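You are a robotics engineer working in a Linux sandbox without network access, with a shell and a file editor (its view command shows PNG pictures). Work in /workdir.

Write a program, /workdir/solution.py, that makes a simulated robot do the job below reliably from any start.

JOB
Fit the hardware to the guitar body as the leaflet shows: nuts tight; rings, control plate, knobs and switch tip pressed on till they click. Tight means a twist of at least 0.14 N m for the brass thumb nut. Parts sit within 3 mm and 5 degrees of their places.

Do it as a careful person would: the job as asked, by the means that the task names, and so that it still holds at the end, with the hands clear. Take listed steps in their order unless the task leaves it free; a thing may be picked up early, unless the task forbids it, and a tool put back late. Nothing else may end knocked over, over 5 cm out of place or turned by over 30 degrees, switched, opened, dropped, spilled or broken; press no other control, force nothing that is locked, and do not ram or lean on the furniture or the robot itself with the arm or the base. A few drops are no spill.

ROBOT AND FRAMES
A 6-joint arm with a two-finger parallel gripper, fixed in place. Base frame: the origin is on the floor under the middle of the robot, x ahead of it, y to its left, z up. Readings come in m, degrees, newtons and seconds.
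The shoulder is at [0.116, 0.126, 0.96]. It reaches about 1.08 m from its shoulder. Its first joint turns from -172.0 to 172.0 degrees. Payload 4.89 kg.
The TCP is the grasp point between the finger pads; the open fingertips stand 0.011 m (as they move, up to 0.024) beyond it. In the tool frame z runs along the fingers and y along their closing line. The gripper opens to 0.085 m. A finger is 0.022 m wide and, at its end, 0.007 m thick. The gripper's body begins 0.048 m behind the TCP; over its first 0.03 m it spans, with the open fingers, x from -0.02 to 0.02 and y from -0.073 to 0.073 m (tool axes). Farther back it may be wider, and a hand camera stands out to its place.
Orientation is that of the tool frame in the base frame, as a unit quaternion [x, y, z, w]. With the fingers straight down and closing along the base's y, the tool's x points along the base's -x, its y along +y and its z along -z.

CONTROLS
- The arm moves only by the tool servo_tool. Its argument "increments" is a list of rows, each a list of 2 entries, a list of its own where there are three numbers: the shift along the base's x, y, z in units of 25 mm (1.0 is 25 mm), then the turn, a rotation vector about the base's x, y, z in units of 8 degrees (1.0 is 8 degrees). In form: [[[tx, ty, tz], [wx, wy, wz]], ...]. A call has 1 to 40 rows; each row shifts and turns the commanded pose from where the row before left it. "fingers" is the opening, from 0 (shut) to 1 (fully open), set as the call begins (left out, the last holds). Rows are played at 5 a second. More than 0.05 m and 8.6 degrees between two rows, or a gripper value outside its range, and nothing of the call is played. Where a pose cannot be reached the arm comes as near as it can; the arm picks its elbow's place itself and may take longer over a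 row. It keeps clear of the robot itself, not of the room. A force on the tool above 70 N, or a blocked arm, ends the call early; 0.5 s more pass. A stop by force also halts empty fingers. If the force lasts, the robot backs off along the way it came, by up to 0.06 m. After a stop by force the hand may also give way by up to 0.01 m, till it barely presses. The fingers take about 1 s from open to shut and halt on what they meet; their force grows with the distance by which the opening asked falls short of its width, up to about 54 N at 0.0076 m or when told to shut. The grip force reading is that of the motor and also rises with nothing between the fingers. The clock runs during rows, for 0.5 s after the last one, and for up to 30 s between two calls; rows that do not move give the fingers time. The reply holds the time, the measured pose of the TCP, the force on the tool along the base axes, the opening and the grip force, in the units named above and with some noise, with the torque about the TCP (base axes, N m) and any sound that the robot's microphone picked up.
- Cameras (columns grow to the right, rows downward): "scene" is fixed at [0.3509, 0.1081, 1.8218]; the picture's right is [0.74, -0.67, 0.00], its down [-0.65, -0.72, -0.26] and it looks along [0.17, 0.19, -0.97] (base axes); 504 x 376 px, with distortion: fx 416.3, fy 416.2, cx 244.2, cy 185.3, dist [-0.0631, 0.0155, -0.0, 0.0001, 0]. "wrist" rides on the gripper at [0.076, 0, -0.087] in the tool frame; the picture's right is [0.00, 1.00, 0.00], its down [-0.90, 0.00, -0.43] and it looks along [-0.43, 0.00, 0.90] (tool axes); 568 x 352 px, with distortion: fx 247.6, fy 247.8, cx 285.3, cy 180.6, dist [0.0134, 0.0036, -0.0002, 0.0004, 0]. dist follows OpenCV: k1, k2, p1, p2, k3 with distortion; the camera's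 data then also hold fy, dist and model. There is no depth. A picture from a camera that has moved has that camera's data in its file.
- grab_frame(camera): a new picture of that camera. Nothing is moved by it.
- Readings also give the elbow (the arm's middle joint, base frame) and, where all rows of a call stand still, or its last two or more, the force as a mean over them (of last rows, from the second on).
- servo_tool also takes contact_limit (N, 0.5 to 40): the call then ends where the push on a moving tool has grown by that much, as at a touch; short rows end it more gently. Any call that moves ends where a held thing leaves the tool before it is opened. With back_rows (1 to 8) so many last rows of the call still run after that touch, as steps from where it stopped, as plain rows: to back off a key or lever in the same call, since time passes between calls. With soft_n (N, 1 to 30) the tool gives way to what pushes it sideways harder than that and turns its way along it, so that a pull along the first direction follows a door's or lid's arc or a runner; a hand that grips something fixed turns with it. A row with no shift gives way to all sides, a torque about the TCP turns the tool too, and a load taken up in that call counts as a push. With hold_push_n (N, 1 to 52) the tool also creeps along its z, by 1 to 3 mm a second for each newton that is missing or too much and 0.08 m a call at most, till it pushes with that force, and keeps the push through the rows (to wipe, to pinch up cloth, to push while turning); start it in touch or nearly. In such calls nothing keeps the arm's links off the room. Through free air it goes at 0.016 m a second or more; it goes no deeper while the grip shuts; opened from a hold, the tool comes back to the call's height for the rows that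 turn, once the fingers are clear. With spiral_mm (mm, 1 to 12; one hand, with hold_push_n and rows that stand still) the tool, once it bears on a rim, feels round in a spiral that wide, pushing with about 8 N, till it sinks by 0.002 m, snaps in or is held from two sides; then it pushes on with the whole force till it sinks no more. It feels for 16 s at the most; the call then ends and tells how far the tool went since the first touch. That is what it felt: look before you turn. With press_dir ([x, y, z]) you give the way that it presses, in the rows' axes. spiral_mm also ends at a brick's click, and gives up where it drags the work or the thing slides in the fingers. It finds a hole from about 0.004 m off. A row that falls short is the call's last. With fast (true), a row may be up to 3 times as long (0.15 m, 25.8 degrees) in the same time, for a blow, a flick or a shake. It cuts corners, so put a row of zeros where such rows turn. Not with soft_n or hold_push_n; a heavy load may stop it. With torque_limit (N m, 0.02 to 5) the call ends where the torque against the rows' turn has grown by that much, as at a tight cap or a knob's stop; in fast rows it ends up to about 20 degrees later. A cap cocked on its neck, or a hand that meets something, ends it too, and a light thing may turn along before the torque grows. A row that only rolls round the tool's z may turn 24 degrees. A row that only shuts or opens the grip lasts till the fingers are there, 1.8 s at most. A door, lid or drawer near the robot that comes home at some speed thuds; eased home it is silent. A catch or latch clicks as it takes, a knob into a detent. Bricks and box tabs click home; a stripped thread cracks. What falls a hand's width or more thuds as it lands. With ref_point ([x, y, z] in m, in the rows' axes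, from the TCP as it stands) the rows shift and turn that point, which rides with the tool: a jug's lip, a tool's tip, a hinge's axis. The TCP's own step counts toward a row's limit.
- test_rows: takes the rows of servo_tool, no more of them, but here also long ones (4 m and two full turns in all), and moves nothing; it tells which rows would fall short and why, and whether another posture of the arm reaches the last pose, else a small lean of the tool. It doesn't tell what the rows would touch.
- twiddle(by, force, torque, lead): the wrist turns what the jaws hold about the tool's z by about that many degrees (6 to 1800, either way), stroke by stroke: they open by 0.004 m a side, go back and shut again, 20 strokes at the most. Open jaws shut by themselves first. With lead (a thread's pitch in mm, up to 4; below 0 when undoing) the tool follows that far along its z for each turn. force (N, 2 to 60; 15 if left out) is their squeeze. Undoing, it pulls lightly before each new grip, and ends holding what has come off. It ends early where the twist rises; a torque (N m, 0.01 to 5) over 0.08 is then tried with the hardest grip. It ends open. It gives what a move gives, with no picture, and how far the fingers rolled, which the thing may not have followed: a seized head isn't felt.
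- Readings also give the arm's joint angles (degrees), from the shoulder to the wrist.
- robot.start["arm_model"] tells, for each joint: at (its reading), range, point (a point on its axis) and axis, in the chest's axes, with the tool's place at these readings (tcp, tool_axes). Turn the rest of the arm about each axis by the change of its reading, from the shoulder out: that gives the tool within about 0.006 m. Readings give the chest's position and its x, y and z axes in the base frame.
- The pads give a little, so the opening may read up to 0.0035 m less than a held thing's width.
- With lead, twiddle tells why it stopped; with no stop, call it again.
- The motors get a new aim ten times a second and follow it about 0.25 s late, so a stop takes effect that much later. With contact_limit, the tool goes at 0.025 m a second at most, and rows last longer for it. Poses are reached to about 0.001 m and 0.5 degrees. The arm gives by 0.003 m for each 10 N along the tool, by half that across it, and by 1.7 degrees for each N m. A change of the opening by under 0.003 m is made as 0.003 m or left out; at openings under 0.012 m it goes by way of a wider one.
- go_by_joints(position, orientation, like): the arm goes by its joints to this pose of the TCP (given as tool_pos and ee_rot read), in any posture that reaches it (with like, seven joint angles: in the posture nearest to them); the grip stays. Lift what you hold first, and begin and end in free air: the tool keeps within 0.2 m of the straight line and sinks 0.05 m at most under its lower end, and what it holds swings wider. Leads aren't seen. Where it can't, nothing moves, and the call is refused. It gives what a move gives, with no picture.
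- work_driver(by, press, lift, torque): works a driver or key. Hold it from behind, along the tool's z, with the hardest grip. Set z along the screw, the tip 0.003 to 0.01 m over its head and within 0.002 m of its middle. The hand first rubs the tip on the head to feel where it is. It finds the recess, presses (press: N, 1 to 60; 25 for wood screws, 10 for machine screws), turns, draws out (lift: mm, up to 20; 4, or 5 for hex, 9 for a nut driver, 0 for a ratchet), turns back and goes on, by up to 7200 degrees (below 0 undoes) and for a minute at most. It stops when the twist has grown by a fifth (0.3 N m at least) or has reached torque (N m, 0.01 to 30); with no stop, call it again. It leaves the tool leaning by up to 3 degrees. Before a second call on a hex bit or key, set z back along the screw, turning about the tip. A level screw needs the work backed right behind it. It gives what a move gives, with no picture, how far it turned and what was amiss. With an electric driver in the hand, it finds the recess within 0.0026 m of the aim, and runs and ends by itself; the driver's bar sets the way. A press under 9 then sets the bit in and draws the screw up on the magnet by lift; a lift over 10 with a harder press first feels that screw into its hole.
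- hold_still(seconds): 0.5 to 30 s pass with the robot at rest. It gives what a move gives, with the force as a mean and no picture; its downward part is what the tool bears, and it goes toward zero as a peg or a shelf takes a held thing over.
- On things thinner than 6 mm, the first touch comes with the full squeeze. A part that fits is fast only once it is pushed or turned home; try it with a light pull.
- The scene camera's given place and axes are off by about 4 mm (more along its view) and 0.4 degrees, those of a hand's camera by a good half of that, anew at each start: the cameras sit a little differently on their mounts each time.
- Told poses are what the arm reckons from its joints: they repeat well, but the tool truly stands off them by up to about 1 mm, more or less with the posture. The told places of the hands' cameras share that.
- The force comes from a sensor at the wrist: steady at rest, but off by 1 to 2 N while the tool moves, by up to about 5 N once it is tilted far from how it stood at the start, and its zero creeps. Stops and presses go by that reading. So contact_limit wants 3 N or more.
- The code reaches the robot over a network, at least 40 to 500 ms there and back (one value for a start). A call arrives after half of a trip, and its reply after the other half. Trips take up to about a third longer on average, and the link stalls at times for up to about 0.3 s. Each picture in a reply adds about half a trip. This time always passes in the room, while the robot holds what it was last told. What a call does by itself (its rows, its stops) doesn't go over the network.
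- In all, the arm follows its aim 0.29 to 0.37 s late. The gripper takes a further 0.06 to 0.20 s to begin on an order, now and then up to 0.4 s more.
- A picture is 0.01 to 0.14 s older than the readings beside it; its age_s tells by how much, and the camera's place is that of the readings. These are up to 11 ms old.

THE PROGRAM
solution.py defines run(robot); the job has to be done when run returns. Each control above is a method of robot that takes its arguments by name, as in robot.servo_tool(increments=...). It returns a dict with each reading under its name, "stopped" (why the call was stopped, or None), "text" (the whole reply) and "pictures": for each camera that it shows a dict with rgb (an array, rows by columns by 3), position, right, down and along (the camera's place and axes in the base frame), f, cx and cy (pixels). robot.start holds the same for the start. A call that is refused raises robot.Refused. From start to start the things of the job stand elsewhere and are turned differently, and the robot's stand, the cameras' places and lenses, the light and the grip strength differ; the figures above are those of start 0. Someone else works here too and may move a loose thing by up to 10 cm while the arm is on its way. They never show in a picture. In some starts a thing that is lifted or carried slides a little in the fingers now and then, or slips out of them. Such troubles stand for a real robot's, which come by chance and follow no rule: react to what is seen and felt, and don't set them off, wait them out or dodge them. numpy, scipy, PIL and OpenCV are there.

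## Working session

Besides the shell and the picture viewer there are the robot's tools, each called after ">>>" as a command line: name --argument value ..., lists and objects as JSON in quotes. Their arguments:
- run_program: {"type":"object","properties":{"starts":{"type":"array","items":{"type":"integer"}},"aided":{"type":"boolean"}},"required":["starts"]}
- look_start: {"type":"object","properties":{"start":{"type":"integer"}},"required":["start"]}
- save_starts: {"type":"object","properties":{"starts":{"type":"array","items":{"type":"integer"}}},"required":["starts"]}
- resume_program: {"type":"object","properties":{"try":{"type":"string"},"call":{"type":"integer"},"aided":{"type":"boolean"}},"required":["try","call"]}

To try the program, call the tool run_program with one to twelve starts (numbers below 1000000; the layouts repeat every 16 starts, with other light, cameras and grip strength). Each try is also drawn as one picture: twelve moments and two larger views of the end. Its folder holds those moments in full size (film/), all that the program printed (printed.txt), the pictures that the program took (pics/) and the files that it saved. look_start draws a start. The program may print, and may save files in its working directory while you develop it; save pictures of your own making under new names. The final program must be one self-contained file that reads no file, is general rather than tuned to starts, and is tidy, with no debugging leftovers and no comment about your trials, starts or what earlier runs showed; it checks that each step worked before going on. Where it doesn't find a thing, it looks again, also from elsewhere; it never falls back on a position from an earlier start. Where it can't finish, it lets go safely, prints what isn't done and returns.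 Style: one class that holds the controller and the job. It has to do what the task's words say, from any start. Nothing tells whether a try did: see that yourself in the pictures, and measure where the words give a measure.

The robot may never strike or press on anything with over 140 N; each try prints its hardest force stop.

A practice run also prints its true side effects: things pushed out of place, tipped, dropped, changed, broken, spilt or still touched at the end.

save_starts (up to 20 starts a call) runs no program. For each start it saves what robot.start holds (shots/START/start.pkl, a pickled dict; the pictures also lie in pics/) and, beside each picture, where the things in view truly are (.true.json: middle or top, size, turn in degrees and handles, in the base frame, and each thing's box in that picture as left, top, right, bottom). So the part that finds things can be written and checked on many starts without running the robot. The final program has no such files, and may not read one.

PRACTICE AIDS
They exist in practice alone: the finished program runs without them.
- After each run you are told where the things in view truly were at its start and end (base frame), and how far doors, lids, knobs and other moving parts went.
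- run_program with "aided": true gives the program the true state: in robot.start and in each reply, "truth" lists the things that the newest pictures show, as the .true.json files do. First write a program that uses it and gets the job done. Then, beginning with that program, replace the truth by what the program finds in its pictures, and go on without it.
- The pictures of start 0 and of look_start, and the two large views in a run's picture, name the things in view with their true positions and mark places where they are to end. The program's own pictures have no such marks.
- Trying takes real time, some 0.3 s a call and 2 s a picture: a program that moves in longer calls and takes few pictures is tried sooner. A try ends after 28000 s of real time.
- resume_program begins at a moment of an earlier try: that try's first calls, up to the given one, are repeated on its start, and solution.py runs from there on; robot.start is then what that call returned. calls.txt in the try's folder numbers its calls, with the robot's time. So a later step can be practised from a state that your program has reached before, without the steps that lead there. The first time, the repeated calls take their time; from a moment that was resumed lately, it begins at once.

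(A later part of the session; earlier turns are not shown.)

```bash
cd /workdir; grep -v "^PIC" runs/004_start6/printed.txt | cut -c1-150 | sed -n '1,34p'; echo; grep -v "^PIC" runs/004_start5/printed.txt | cut -c28-80 | sed -n '1,60p' | awk 'NR%2==0' | paste - -
```

```text
move [0.21   0.532  1.0212] err [ 0.   0.1 -0.2] [0. 0. 0.] None [0.1, 0.5, -0.6] 0.0853 1.6 []
move [0.6726 0.4236 0.8737] err [0.4 0.4 0.3] [-0.05  0.1  -0.07] None [-0.2, 0.0, -0.1] 0.0853 5.4 []
move [0.6556 0.4269 0.8737] err [-0.3  0.7  0.6] [0.   0.   0.12] None [0.5, -0.1, -0.1] 0.0853 8.3 []
move [0.6443 0.4139 0.8737] err [-0.2  0.7  0.8] [ 0.11 -0.01  0.09] None [0.3, 0.4, -0.4] 0.0853 11.3 []
move [0.6726 0.4236 0.8737] err [-0.2  1.4  0.7] [-0.05  0.1   0.03] None [-0.4, -0.4, -0.4] 0.0853 15.7 []
move [0.6782 0.4073 0.8737] err [-0.   1.1  0.7] [ 0.14  0.22 -0.02] None [-0.1, 0.4, -0.3] 0.0853 18.8 []
move [0.6669 0.3942 0.8737] err [0.1 1.8 0.3] [-0.09  0.07 -0.04] None [0.5, 0.2, -0.3] 0.0853 21.8 []
move [0.6509 0.3987 0.874 ] err [0.1 2.1 0.6] [ 0.16 -0.05 -0.02] None [-0.6, -0.6, 0.5] 0.0853 26.4 []
move [0.6929 0.447  0.8621] err [-0.2  2.5  0.3] [-0.02 -0.03 -0.18] None [1.3, 0.3, -0.3] 0.0853 28.7 []
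move [0.7033 0.4133 1.0376] err [0.4 2.2 0.1] [-0.19 -0.13 -0.12] None [0.6, 0.3, -0.7] 0.0853 30.9 []
move [0.643  0.4529 0.8199] err [1.  1.7 0.4] [0.15 0.07 0.25] None [0.5, 0.0, 0.2] 0.0853 34.7 []
move [0.6422 0.4649 0.8199] err [0.1 1.6 0.9] [-0.1  -0.05  0.03] None [0.1, -0.1, -0.3] 0.0853 38.3 []
move [0.6302 0.4641 0.8199] err [0.5 1.6 0.5] [0.15 0.07 0.14] None [0.2, 0.0, -0.2] 0.0853 42.0 []
move [0.6329 0.4617 0.8403] err [ -1.4   3.  -11.9] [  14.5   -12.78 -108.78] None [0.6, 0.1, -0.6] 0.0853 45.0 []
move [0.6329 0.4617 0.88  ] err [ -1.9   4.  -51.5] [ -1.3   16.09 157.85] None [0.7, 0.1, -0.5] 0.0853 46.2 []
move [0.536 0.67  0.88 ] err [ -2.8   3.7 -51.5] [ -1.43  16.38 157.83] None [0.5, 0.1, -0.3] 0.0853 48.2 []
move [0.536 0.67  0.88 ] err [ -2.7   3.8 -51.7] [ -1.37  16.24 157.84] None [0.7, 0.0, -0.1] 0.0853 49.2 []
move [0.536 0.67  0.84 ] err [ -2.1   4.  -51.6] [ -1.37  16.24 157.84] None [0.9, 0.5, 0.2] 0.0853 50.4 []
move [0.5587 0.6961 0.8225] err [ -2.4   3.9 -51.8] [ -1.37  16.24 157.84] None [0.6, -0.2, -0.1] 0.0853 51.6 []
move [0.5587 0.6961 0.84  ] err [ -2.2   3.8 -51.5] [ -1.15  16.16 157.85] None [0.6, 0.1, -0.8] 0.0853 52.7 []
move [0.536 0.67  0.84 ] err [ -2.3   3.4 -52.2] [ 16.23   1.   157.81] None [0.8, 0.5, -0.8] 0.0853 56.0 []
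move [0.5146 0.6886 0.8066] err [  1.4   5.6 -39.4] [-16.49  26.48 155.16] None [4.9, -2.1, 20.8] 0.0841 57.5 []
move [0.5146 0.6886 0.84  ] err [ -2.3   3.8 -52. ] [-14.92  28.12 155.46] None [0.3, 0.5, -0.6] 0.0853 58.7 []
move [0.536 0.67  0.84 ] err [ -2.    2.8 -51.1] [-16.27  -1.15 157.65] None [-0.4, -0.2, -0.1] 0.0853 64.3 []
move [0.5574 0.6514 0.8066] err [ -2.5   4.7 -40.5] [ 16.37 -28.66 155.01] None [-4.7, 2.0, 20.2] 0.0841 65.9 []
move [0.5574 0.6514 0.88  ] err [ -1.4   1.7 -69.4] [   2.95  -11.22 -178.37] None [0.3, 0.1, -0.7] 0.0853 69.1 []
move [0.412 0.687 0.88 ] err [122.4 -28.9 -69.8] [   2.88  -10.6  -177.38] None [0.6, 0.0, -0.1] 0.0853 70.1 []
move [0.412 0.687 0.88 ] err [122.5 -28.9 -69.8] [   2.64  -10.51 -177.39] None [0.7, -0.3, -0.2] 0.0853 71.1 []
move [0.412 0.687 0.84 ] err [121.3 -29.3 -69.8] [   2.88  -10.6  -177.38] None [0.5, 0.0, 0.7] 0.0853 72.3 []
move [0.4347 0.7131 0.8145] err [121.4 -29.3 -57.6] [   2.77   -9.08 -177.36] None [-5.5, -6.7, 23.7] 0.0844 73.7 []
move [0.4347 0.7131 0.84  ] err [121.6 -28.9 -70.2] [   2.8   -10.44 -177.39] None [0.1, 0.2, -0.5] 0.0853 74.8 []
move [0.412 0.687 0.84 ] err [144.5  -3.9 -69.8] [ -3.85  -6.67 -87.6 ] None [-0.4, 0.2, -0.4] 0.0853 75.8 []
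move [0.3906 0.7056 0.7986] err [163.8 -20.3 -33.5] [ 12.68  -6.76 -85.28] None [-1.7, -2.2, 4.3] 0.0856 76.8 []
move [0.3906 0.7056 0.84  ] err [163.7 -20.1 -35. ] [ 12.71  -7.05 -85.34] None [0.3, -0.1, -0.3] 0.0853 78.2 []

 err [ 0.3 -0.4 -0.5] [-0.06 -0.15  0.03] None [-0.3,	 err [ 0.8  0.3 -0. ] [ 0.14  0.21 -0.06] None [0.3, 
 err [ 0.3  0.2 -0. ] [-0.13 -0.1  -0.06] None [-0.1,	 err [-0.3 -0.6  0.3] [-0.34  0.04  0.08] None [-0.4,
 err [ 0.6 -0.5 -0.3] [-0.09  0.02 -0.  ] None [-0.1,	 err [ 0.8 -0.6 -0. ] [ 0.    0.   -0.08] None [0.3, 
 err [ 1.1 -0.4 -1. ] [ 0.08  0.25 -0.29] None [0.0, 	r [ 1.2 -0.2 -0.6] [-0.27 -0.24 -0.33] None [0.0, -0.
r [ 0.3 -0.3 -0.4] [-0.27 -0.24 -0.23] None [-0.5, 0.	 err [ 0.4 -0.3 -0.7] [-0.27 -0.24 -0.33] None [0.2, 
 err [ 0.5 -0.1 -0.1] [ 0.1  -0.11 -0.19] None [0.3, 	r [-0.9  0.5 -0.2] [ 0.17 -0.19  0.08] None [-0.3, 0.
 err [-1.1  1.  -0.3] [-0.15  0.06  0.18] None [-0.5,	r [-0.9  0.3 -0.4] [-0.15  0.06  0.03] None [0.6, 0.3
 err [-0.4  0.6 -0.4] [-0.15  0.06  0.03] None [-0.1,	r [-0.9  0.5 -0.6] [ 0.04  0.11 -0.03] None [-0.1, 0.
 err [-0.7  0.5 -0.6] [0.01 0.07 0.04] None [0.1, 0.8	 err [-1.2  1.1 -0.2] [-0.01 -0.07  0.04] None [0.1, 
r [-2.2  1.  -0.4] [ 0.19 -0.17  0.18] None [0.1, 0.8	r [-1.9  0.8  0.3] [-0.02 -0.26  0.18] None [-0.7, 0.
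 err [-1.9  1.  -0.3] [-0.02 -0.26  0.18] None [0.1, 	 err [-2.4  0.7  0.3] [-0.19 -0.09  0.14] None [0.2, 
r [-2.9  2.4  0. ] [0.26 0.02 0.08] None [-0.3, 0.7, 	 err [-2.5  1.7  1.1] [ 0.15 -0.06  0.39] None [0.1, 
r [-2.8  2.   0.5] [ 0.26 -0.02  0.54] None [0.7, 0.1	 err [-2.8  2.3  0.4] [ 0.26 -0.02  0.54] None [-0.2,
r [-3.   1.8  0.6] [-0.03 -0.36  0.44] None [0.4, 1.2	 err [-3.3  1.9  0.7] [-0.06 -0.01  0.4 ] None [0.1, 
 err [-3.7  2.4  2. ] [ 0.38 -0.12  0.36] None [0.1, 	r [-3.8  2.3  0.5] [ 0.26 -0.02  0.43] None [0.1, 0.5
```

```bash
cd /workdir
cat dev/base.py > solution.py; cat >> solution.py <<'E'
def run(robot):
    Z=[[0,0,0],[0,0,0]]
    def go(tag,rows,**k):
        o=robot.servo_tool(increments=rows,**k)
        print(tag,np.round((np.array(o['tool_pos'])-p0)*1000,1),o['ee_rot'],o['t'],o['force'],o['grip_width'],o['gripper_force'],o['stopped'])
        return o
    p0=np.array(robot.start['tool_pos'])
    for i in range(3): go('zero',[Z])
    for i in range(6): go('x+0.2',[[[0.008,0,0],[0,0,0]]])
    for i in range(3): go('y+1',[[[0,0.04,0],[0,0,0]]])
    for i in range(3):
        go('fwd',[[[1.2345,0,0],[0,0,0]]]*4)
        go('back',[[[-1.2345,0,0],[0,0,0]]]*4)
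        go('zero',[Z])
    for i in range(3):
        go('fwdw',[[[1.2345,0,0],[0,0,0]]]*4+[Z,Z])
        go('backw',[[[-1.2345,0,0],[0,0,0]]]*4+[Z,Z])
    o=robot.hold_still(seconds=1); print(o['text'])
    o=go('roll',[[[0,0,0],[0,0,2.9]]]*4); print(o['text'])
    o=go('roll',[[[0,0,0],[0,0,2.9]]]*8); print(o['text'])
    o=go('roll',[[[0,0,0],[0,0,-2.9]]]*6); print(o['text'])
    print(robot.test_rows(increments=[[[0,0,0],[0,0,20]],[[40,0,0],[0,0,0]]]))
    for f in (0.6,0.4,0.25,0.15,0.0):
        go('f%s'%f,[Z],fingers=f); robot.grab_frame(camera='wrist')
    robot.grab_frame(camera='scene')
E
```

```text
(no output)
```

>>> run_program --starts '[4]'

```text
start 4: the program ran to its end; ended at 54 s after 43 calls; force stops 0; side effects: none; picture: runs/005_start4/film.png
truly, at the start (base frame, m): guitar body middle [0.562, 0.471, 0.773], turned -47.0 degrees; maple pickup middle [0.774, 0.301, 0.762], turned -45.0 degrees; walnut pickup middle [0.862, 0.2, 0.76], turned -144.0 degrees; bridge middle [0.284, 0.751, 0.755], turned -12.0 degrees; tailpiece middle [0.359, 0.706, 0.755], turned -45.0 degrees; pickup ring middle [0.664, 0.223, 0.753], turned 27.0 degrees; pickup ring middle [0.787, 0.165, 0.753], turned 47.0 degrees; brass thumb nut middle [0.369, 0.583, 0.749], turned -140.0 degrees; brass thumb nut middle [0.454, 0.757, 0.746], turned 41.0 degrees; control plate middle [0.293, 0.64, 0.764], turned -45.0 degrees; wooden knob middle [0.192, 0.595, 0.757], turned 83.0 degrees; wooden knob middle [0.155, 0.647, 0.749], turned -132.0 degrees; switch tip middle [0.319, 0.534, 0.746], turned 104.0 degrees; pickup board middle [0.75, 0.219, 0.744], turned -45.0 degrees
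truly, at the end (base frame, m): guitar body middle [0.562, 0.471, 0.773], turned -47.0 degrees; maple pickup middle [0.774, 0.301, 0.762], turned -45.0 degrees; walnut pickup middle [0.862, 0.2, 0.76], turned -144.0 degrees; bridge middle [0.284, 0.751, 0.755], turned -12.0 degrees; tailpiece middle [0.359, 0.706, 0.755], turned -45.0 degrees; pickup ring middle [0.664, 0.223, 0.753], turned 27.0 degrees; pickup ring middle [0.787, 0.165, 0.753], turned 47.0 degrees; brass thumb nut middle [0.369, 0.583, 0.749], turned -140.0 degrees; brass thumb nut middle [0.454, 0.757, 0.746], turned 41.0 degrees; control plate middle [0.293, 0.64, 0.764], turned -45.0 degrees; wooden knob middle [0.192, 0.595, 0.757], turned 83.0 degrees; wooden knob middle [0.155, 0.647, 0.749], turned -132.0 degrees; switch tip middle [0.319, 0.534, 0.746], turned 104.0 degrees; pickup board middle [0.75, 0.219, 0.744], turned -45.0 degrees
, 0.0, 1.0]]
roll [1.6 3.6 0.1] [0.724, -0.69, -0.001, 0.0] 40.6 [0.4, 0.0, -0.4] 0.0853 0.0 None
t: 40.6
tool_pos: [0.4292, 0.2274, 1.0464]
ee_rot: [0.724, -0.69, -0.001, 0.0]
force: [0.4, 0.0, -0.4]
moment: [0.02, 0.05, 0.0]
grip_width: 0.0853
gripper_force: 0.0
joint angles: [13.6, -9.3, 0.0, 112.7, 103.3, 89.9, -79.2]
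elbow: [-0.0089, -0.0093, 1.3789]
joints allow a turn about the tool's z of: [250.0, -90.0]
chest position: [-0.0001, -0.0001, 0.9601]
chest axes: [[1.0, 0.0, 0.0], [0.0, 1.0, 0.0], [0.0, 0.0, 1.0]]
roll [1.4 4.7 0. ] [0.997, 0.08, -0.001, 0.002] 42.4 [0.0, 0.3, -0.4] 0.0853 0.1 None
t: 42.4
tool_pos: [0.429, 0.2285, 1.0463]
ee_rot: [0.997, 0.08, -0.001, 0.002]
force: [0.0, 0.3, -0.4]
moment: [-0.04, 0.01, -0.01]
grip_width: 0.0853
gripper_force: 0.1
joint angles: [13.9, -9.2, 0.0, 112.6, 103.3, 90.2, -175.4]
elbow: [-0.007, -0.009, 1.3799]
out of reach, approached as far as the arm can: row 5 (row 5: joint 6 at its end (1 is at the shoulder); short by 0.001 m and 20.0 degrees)
joints allow a turn about the tool's z of: [350.0, 0.0]
chest position: [-0.0001, -0.0001, 0.9601]
chest axes: [[1.0, 0.0, 0.0], [0.0, 1.0, 0.0], [0.0, 0.0, 1.0]]
roll [1.3 4.6 0. ] [-0.421, 0.907, 0.002, 0.001] 44.5 [-0.1, 0.5, 0.0] 0.0853 0.1 None
t: 44.5
tool_pos: [0.4289, 0.2284, 1.0463]
ee_rot: [-0.421, 0.907, 0.002, 0.001]
force: [-0.1, 0.5, 0.0]
moment: [-0.05, -0.02, 0.01]
grip_width: 0.0853
gripper_force: 0.1
joint angles: [13.7, -9.4, 0.0, 112.9, 103.6, 89.8, -36.1]
elbow: [-0.009, -0.0101, 1.3792]
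joints allow a turn about the tool's z of: [210.0, -130.0]
chest position: [-0.0001, -0.0001, 0.9601]
chest axes: [[1.0, 0.0, 0.0], [0.0, 1.0, 0.0], [0.0, 0.0, 1.0]]
{'stopped': None, 'text': 'would fall short: row 1, 2 (row 1: joint 6 at its end (1 is at the shoulder); short by 0.002 m and 20.0 degrees; no clear posture reaches the last pose from here)', 'would fall short': 'row 1, 2 (row 1: joint 6 at its end (1 is at the shoulder); short by 0.002 m and 20.0 degrees; no clear posture reaches the last pose from here)', 'pictures': {}}
f0.6 [1.3 4.6 0. ] [-0.422, 0.906, 0.001, 0.001] 46.3 [0.2, 0.6, 0.3] 0.0512 0.0 None
f0.4 [1.3 4.6 0. ] [-0.422, 0.906, 0.001, 0.001] 48.1 [-0.2, 0.5, 0.1] 0.0344 0.1 None
f0.25 [1.3 4.6 0. ] [-0.422, 0.906, 0.001, 0.001] 49.9 [0.1, 0.8, 0.0] 0.0212 0.1 None
f0.15 [1.3 4.6 0. ] [-0.422, 0.906, 0.001, 0.001] 51.5 [-0.4, 0.6, 0.3] 0.0124 0.1 None
f0.0 [1.3 4.6 0. ] [-0.422, 0.906, 0.001, 0.001] 53.3 [-0.2, 0.7, 0.0] 0.0 32.8 None
```

```bash
cd /workdir; cut -c1-420 runs/005_start4/printed.txt | head -36
```

```text
zero [ 0.  -0.1 -0.1] [0.0, 1.0, 0.0, 0.0] 0.9 [-0.3, 0.1, 0.1] 0.0853 0.1 None
zero [ 0.  -0.1 -0.1] [0.0, 1.0, 0.0, 0.0] 1.9 [-0.1, 0.0, 0.0] 0.0853 0.1 None
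zero [ 0.  -0.1 -0.1] [0.0, 1.0, 0.0, 0.0] 3.0 [0.2, 0.3, -0.3] 0.0853 0.1 None
x+0.2 [ 0.  -0.1 -0.1] [0.0, 1.0, 0.0, 0.0] 4.0 [0.0, 0.0, 0.2] 0.0853 0.1 None
x+0.2 [ 0.  -0.1 -0.1] [0.0, 1.0, 0.0, 0.0] 5.0 [-0.2, 0.2, 0.1] 0.0853 0.2 None
x+0.2 [1.2 0.4 0. ] [0.0, 1.0, 0.0, 0.0] 6.1 [-0.3, 0.1, -0.1] 0.0853 0.0 None
x+0.2 [1.2 0.4 0.1] [0.0, 1.0, 0.0, 0.0] 7.1 [-0.4, 0.0, -0.3] 0.0853 0.1 None
x+0.2 [1.2 0.4 0. ] [0.0, 1.0, 0.0, 0.0] 8.1 [-0.3, 0.2, -0.3] 0.0853 0.1 None
x+0.2 [1.2 0.4 0. ] [0.0, 1.0, 0.0, 0.0] 9.1 [0.0, 0.1, -0.2] 0.0853 0.0 None
y+1 [1.  1.3 0. ] [0.0, 1.0, 0.0, 0.0] 10.2 [-0.2, 0.3, -0.2] 0.0853 0.1 None
y+1 [ 0.8  2.2 -0.1] [0.0, 1.0, 0.0, 0.0] 11.2 [-0.3, 0.2, -0.4] 0.0853 0.0 None
y+1 [ 0.9  3.1 -0.1] [0.0, 1.0, 0.0, 0.0] 12.2 [-0.1, -0.2, 0.0] 0.0853 0.1 None
fwd [1.253e+02 2.600e+00 1.000e-01] [0.0, 1.0, 0.0, -0.001] 13.9 [0.2, 0.5, -0.6] 0.0853 0.0 None
back [1.2 2.6 0.2] [0.0, 1.0, 0.0, 0.002] 15.5 [0.2, 0.0, -0.2] 0.0853 0.0 None
zero [1.6 2.7 0.1] [0.0, 1.0, 0.0, 0.0] 16.5 [0.7, 0.1, -0.4] 0.0853 0.0 None
fwd [1.251e+02 2.900e+00 1.000e-01] [0.0, 1.0, 0.0, -0.001] 18.1 [0.0, 0.3, -0.2] 0.0853 0.0 None
back [ 1.   2.5 -0.5] [0.0, 1.0, 0.0, 0.002] 19.8 [-0.6, -0.2, -0.1] 0.0853 0.0 None
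zero [ 1.3  2.5 -0.3] [0.0, 1.0, 0.0, 0.0] 20.8 [-0.1, 0.2, -0.3] 0.0853 0.0 None
fwd [124.9   3.1   0.6] [0.0, 1.0, 0.0, -0.001] 22.4 [-0.3, 0.4, 0.0] 0.0853 0.1 None
back [ 1.3  2.8 -0.4] [0.0, 1.0, 0.0, 0.002] 24.1 [-0.3, -0.1, 0.2] 0.0853 0.0 None
zero [ 1.6  2.7 -0.2] [0.0, 1.0, 0.0, 0.0] 25.1 [0.0, 0.3, -0.1] 0.0853 0.0 None
fwdw [124.8   2.9  -0.7] [0.0, 1.0, 0.0, 0.0] 27.1 [-0.2, 0.9, -0.1] 0.0853 0.1 None
backw [ 1.3  3.1 -0.2] [0.0, 1.0, 0.0, 0.0] 29.1 [-0.3, 0.1, 0.0] 0.0853 0.1 None
fwdw [ 1.247e+02  2.900e+00 -1.000e-01] [0.0, 1.0, 0.0, 0.0] 31.2 [-0.1, 0.1, 0.2] 0.0853 0.0 None
backw [ 1.4  3.1 -0.4] [0.0, 1.0, 0.0, 0.0] 33.2 [-0.1, 0.0, -0.6] 0.0853 0.0 None
fwdw [1.251e+02 3.300e+00 1.000e-01] [0.0, 1.0, 0.0, 0.0] 35.2 [-0.3, 0.3, -0.8] 0.0853 0.0 None
backw [1.5 3.5 0.1] [0.0, 1.0, 0.0, 0.0] 37.3 [0.3, -0.4, -0.2] 0.0853 0.0 None
t: 39.0
tool_pos: [0.4292, 0.2273, 1.0464]
ee_rot: [0.0, 1.0, 0.0, 0.0]
force: [0.2, 0.2, -0.3]
mean force: [0.26, -0.12, -0.33]
moment: [-0.01, 0.01, 0.01]
grip_width: 0.0853
gripper_force: 0.0
joint angles: [13.6, -9.4, 0.0, 112.8, 103.5, 90.0, 13.6]
```

```bash
cd /workdir
cat > dev/lib.py <<'E'
import json,glob,cv2,numpy as np,os
def load(path):
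    p=json.load(open(path[:-4]+'.json'))
    p={k:(np.array(v,float) if isinstance(v,list) else v) for k,v in p.items()}
    p['rgb']=np.ascontiguousarray(cv2.imread(path)[...,::-1]); p['path']=path
    return p
def pics(run,cam='wrist'):
    return [load(f) for f in sorted(glob.glob(f'/workdir/runs/{run}/pics/*_{cam}.png'),key=lambda f:int(os.path.basename(f).split('_')[0]))]
def proj(p,P):
    P=np.asarray(P,float)-p['position']; z=P@p['along']
    x=P@p['right']/z;y=P@p['down']/z;r=x*x+y*y;k1,k2,p1,p2,k3=p['dist'];k=1+k1*r+k2*r*r
    return np.stack([p['f']*(x*k+2*p1*x*y+p2*(r+2*x*x))+p['cx'],p['fy']*(y*k+p1*(r+2*y*y)+2*p2*x*y)+p['cy']],-1)
def truth(s):
    return json.load(open(f'/workdir/shots/{s%16}/pics/000_scene.true.json'))['things']
def crop(p,P,w,h,scale,gain=1.0):
    u,v=proj(p,P)
    M=np.array([[scale,0,w*scale/2-u*scale],[0,scale,h*scale/2-v*scale]])
    im=cv2.warpAffine(p['rgb'],M,(int(w*scale),int(h*scale)),flags=cv2.INTER_CUBIC)
    return np.clip(im[...,::-1]*gain,0,255).astype(np.uint8)
def sheet(ims,cols,out='/workdir/dev/a.png'):
    ims=list(ims); h=max(i.shape[0] for i in ims); w=max(i.shape[1] for i in ims)
    ims=[cv2.copyMakeBorder(i,0,h-i.shape[0],0,w-i.shape[1],cv2.BORDER_CONSTANT) for i in ims]
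    while len(ims)%cols: ims.append(np.zeros_like(ims[0]))
    cv2.imwrite(out,np.vstack([np.hstack(ims[i:i+cols]) for i in range(0,len(ims),cols)]))
E
cd dev; python3 - <<'E'
from lib import *
P=pics('004_start5')[1:]; T=truth(5); print(len(P))
ims=[]
for k,name in enumerate(('tailpiece','bridge','control plate','switch tip','brass thumb nut','pickup ring','maple pickup')):
    t=[t for t in T if t['name']==name][0]
    for j in range(3):
        p=P[13+3*k+j]
        ims.append(crop(p,t['centre'],200,140,3,1.4) if k not in (3,4) else crop(p,t['centre'],100,70,6,1.4))
sheet(ims[:9],3); sheet(ims[9:],3,'b.png')
E
```

```text
34
```

View /workdir/dev/a.png

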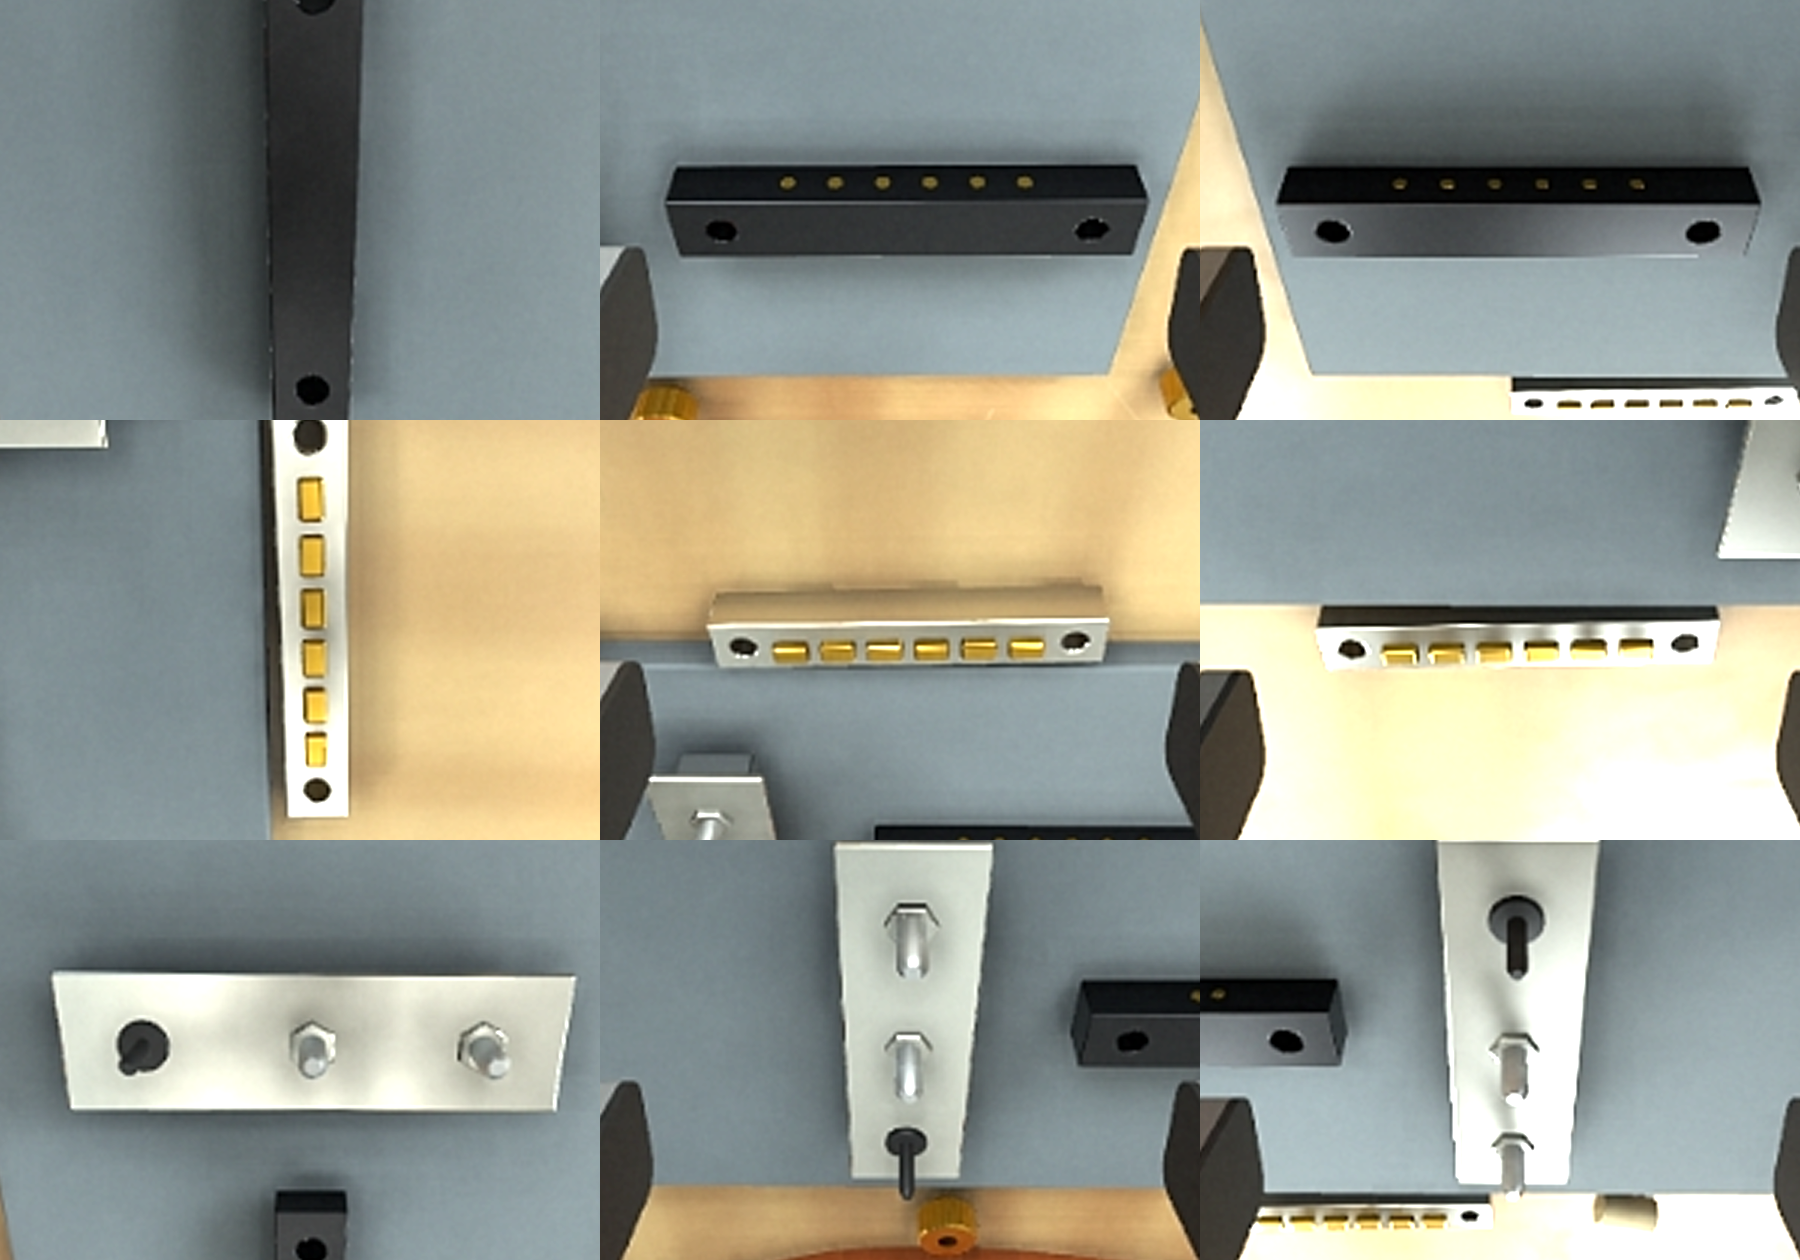

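View /workdir/dev/b.png

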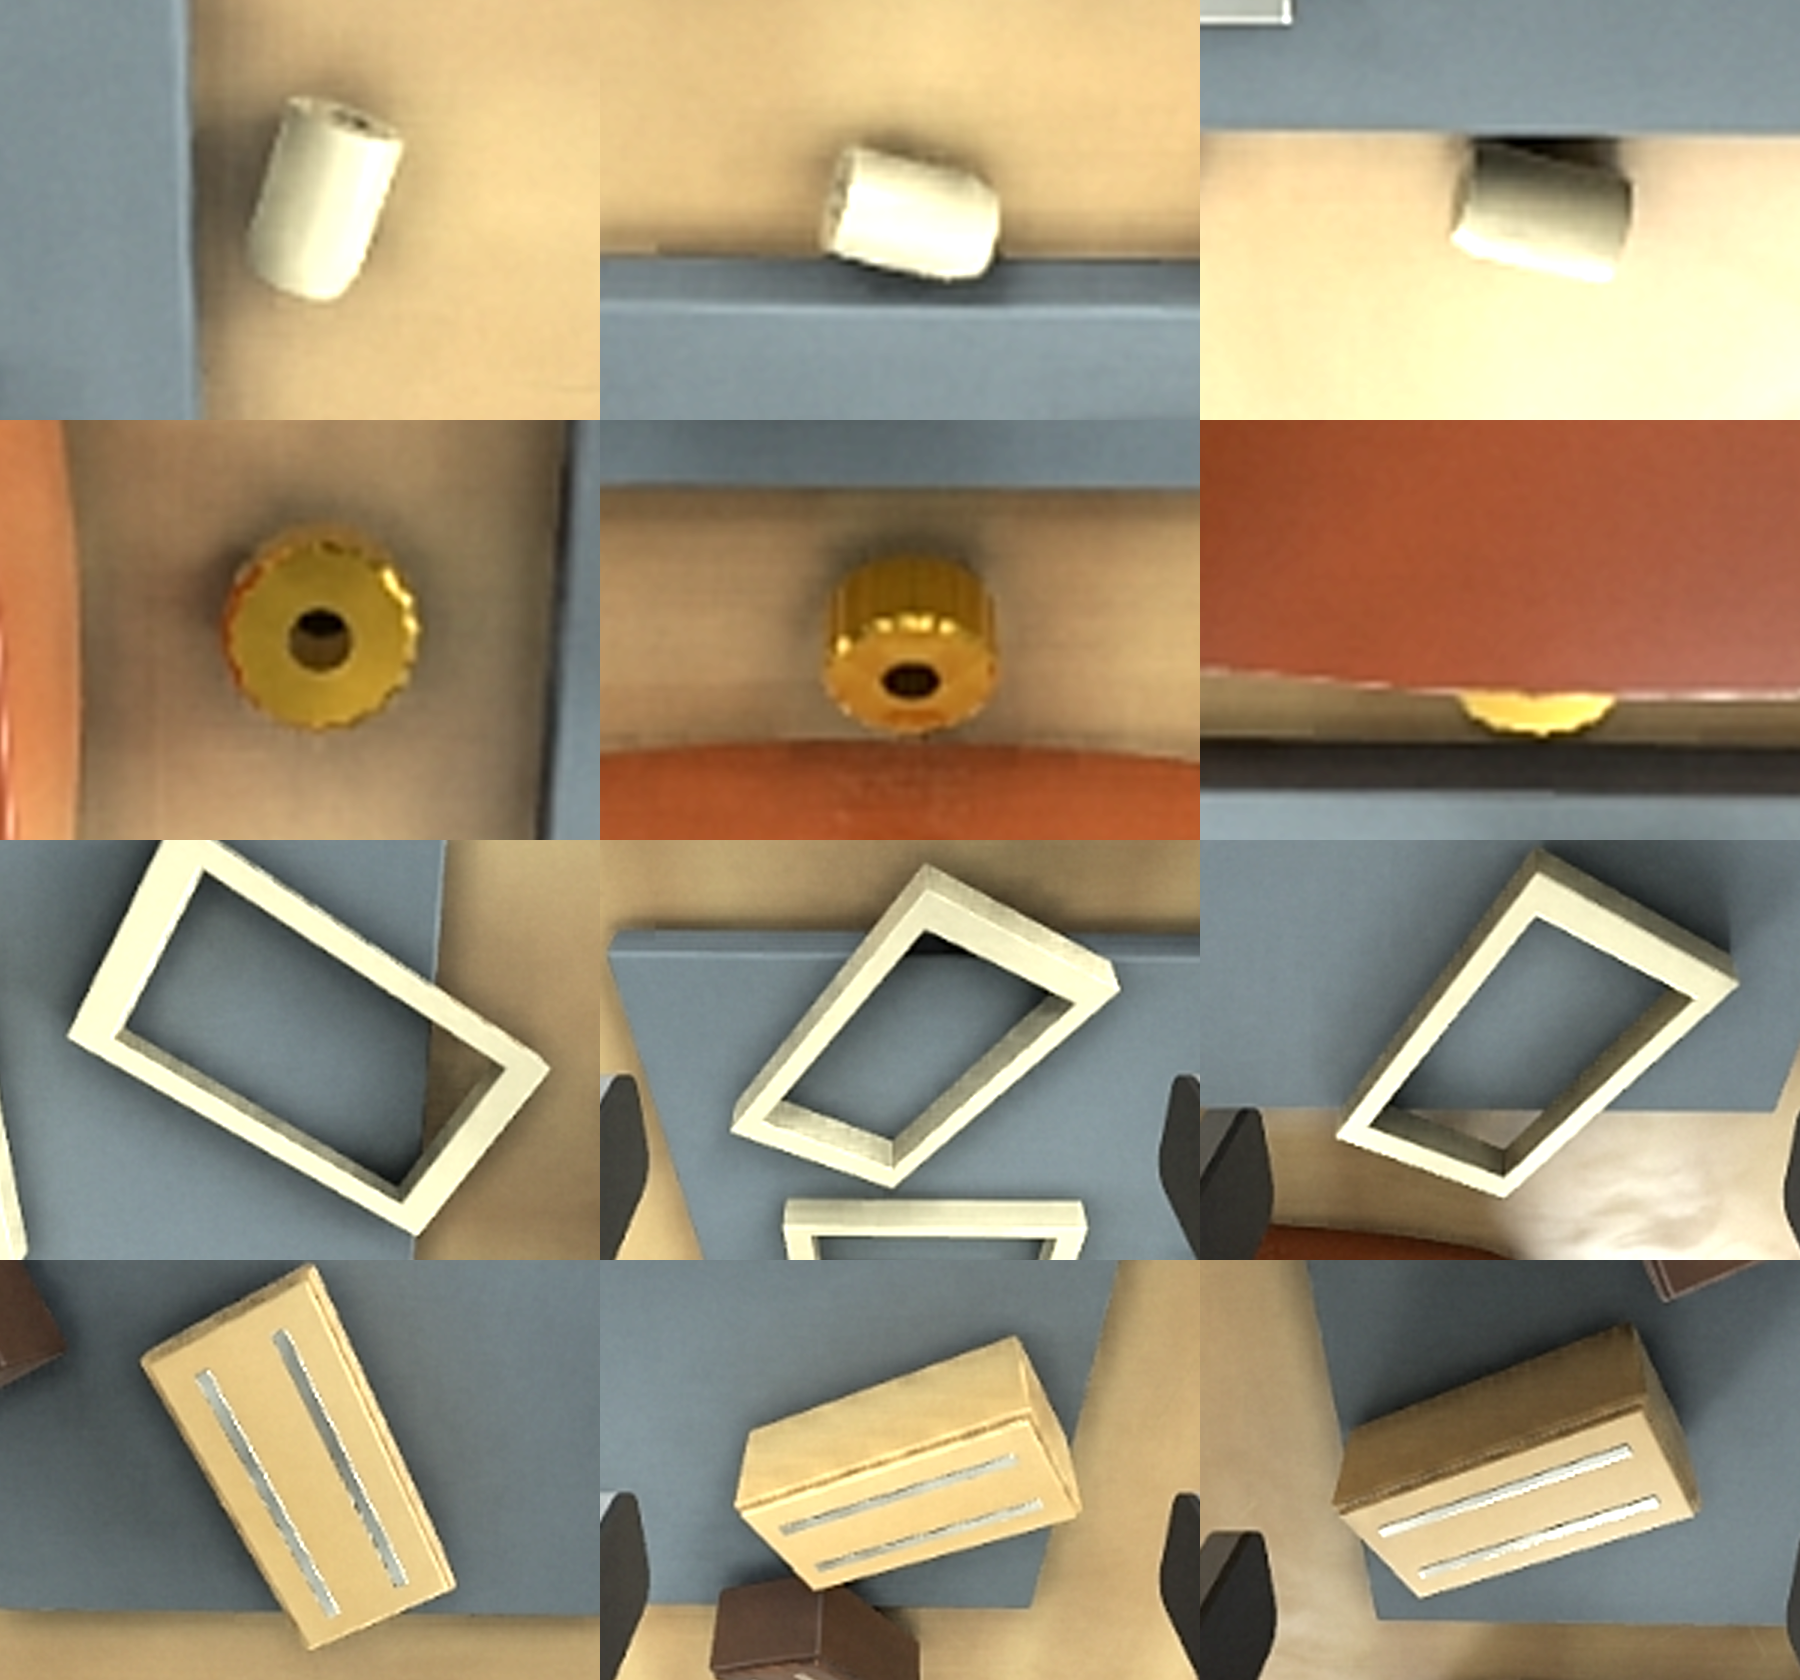

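```bash
cd /workdir
cd dev; python3 - <<'E'
from lib import *
P=pics('004_start5')[1:]; b=truth(5)[0]
a=np.radians(b['yaw']);ex=np.array([np.cos(a),np.sin(a),0]);ey=np.array([-np.sin(a),np.cos(a),0]);c=np.array(b['centre']);c[2]=.78
def ortho(p,x0,x1,y0,y1,s):
    X,Y=np.meshgrid(np.arange(x0,x1,1/s),np.arange(y1,y0,-1/s))
    uv=proj(p,c+X[...,None]*ex/1000+Y[...,None]*ey/1000).astype('f4')
    im=cv2.remap(p['rgb'],uv[...,0],uv[...,1],cv2.INTER_CUBIC)[...,::-1].copy()
    for x in range(x0,x1,20):
        cv2.putText(im,str(x),(int((x-x0)*s),12),0,.35,(0,255,255))
        for y in range(y0,y1,20): cv2.circle(im,(int((x-x0)*s),int((y1-y)*s)),1,(255,255,0),-1)
    for y in range(y0,y1,20): cv2.putText(im,str(y),(0,int((y1-y)*s)),0,.35,(0,255,255))
    return im
sheet([ortho(P[8],-200,200,-160,160,2.2),ortho(P[7],-140,80,-120,60,3.9)],2)
E
```

```text
(no output)
```

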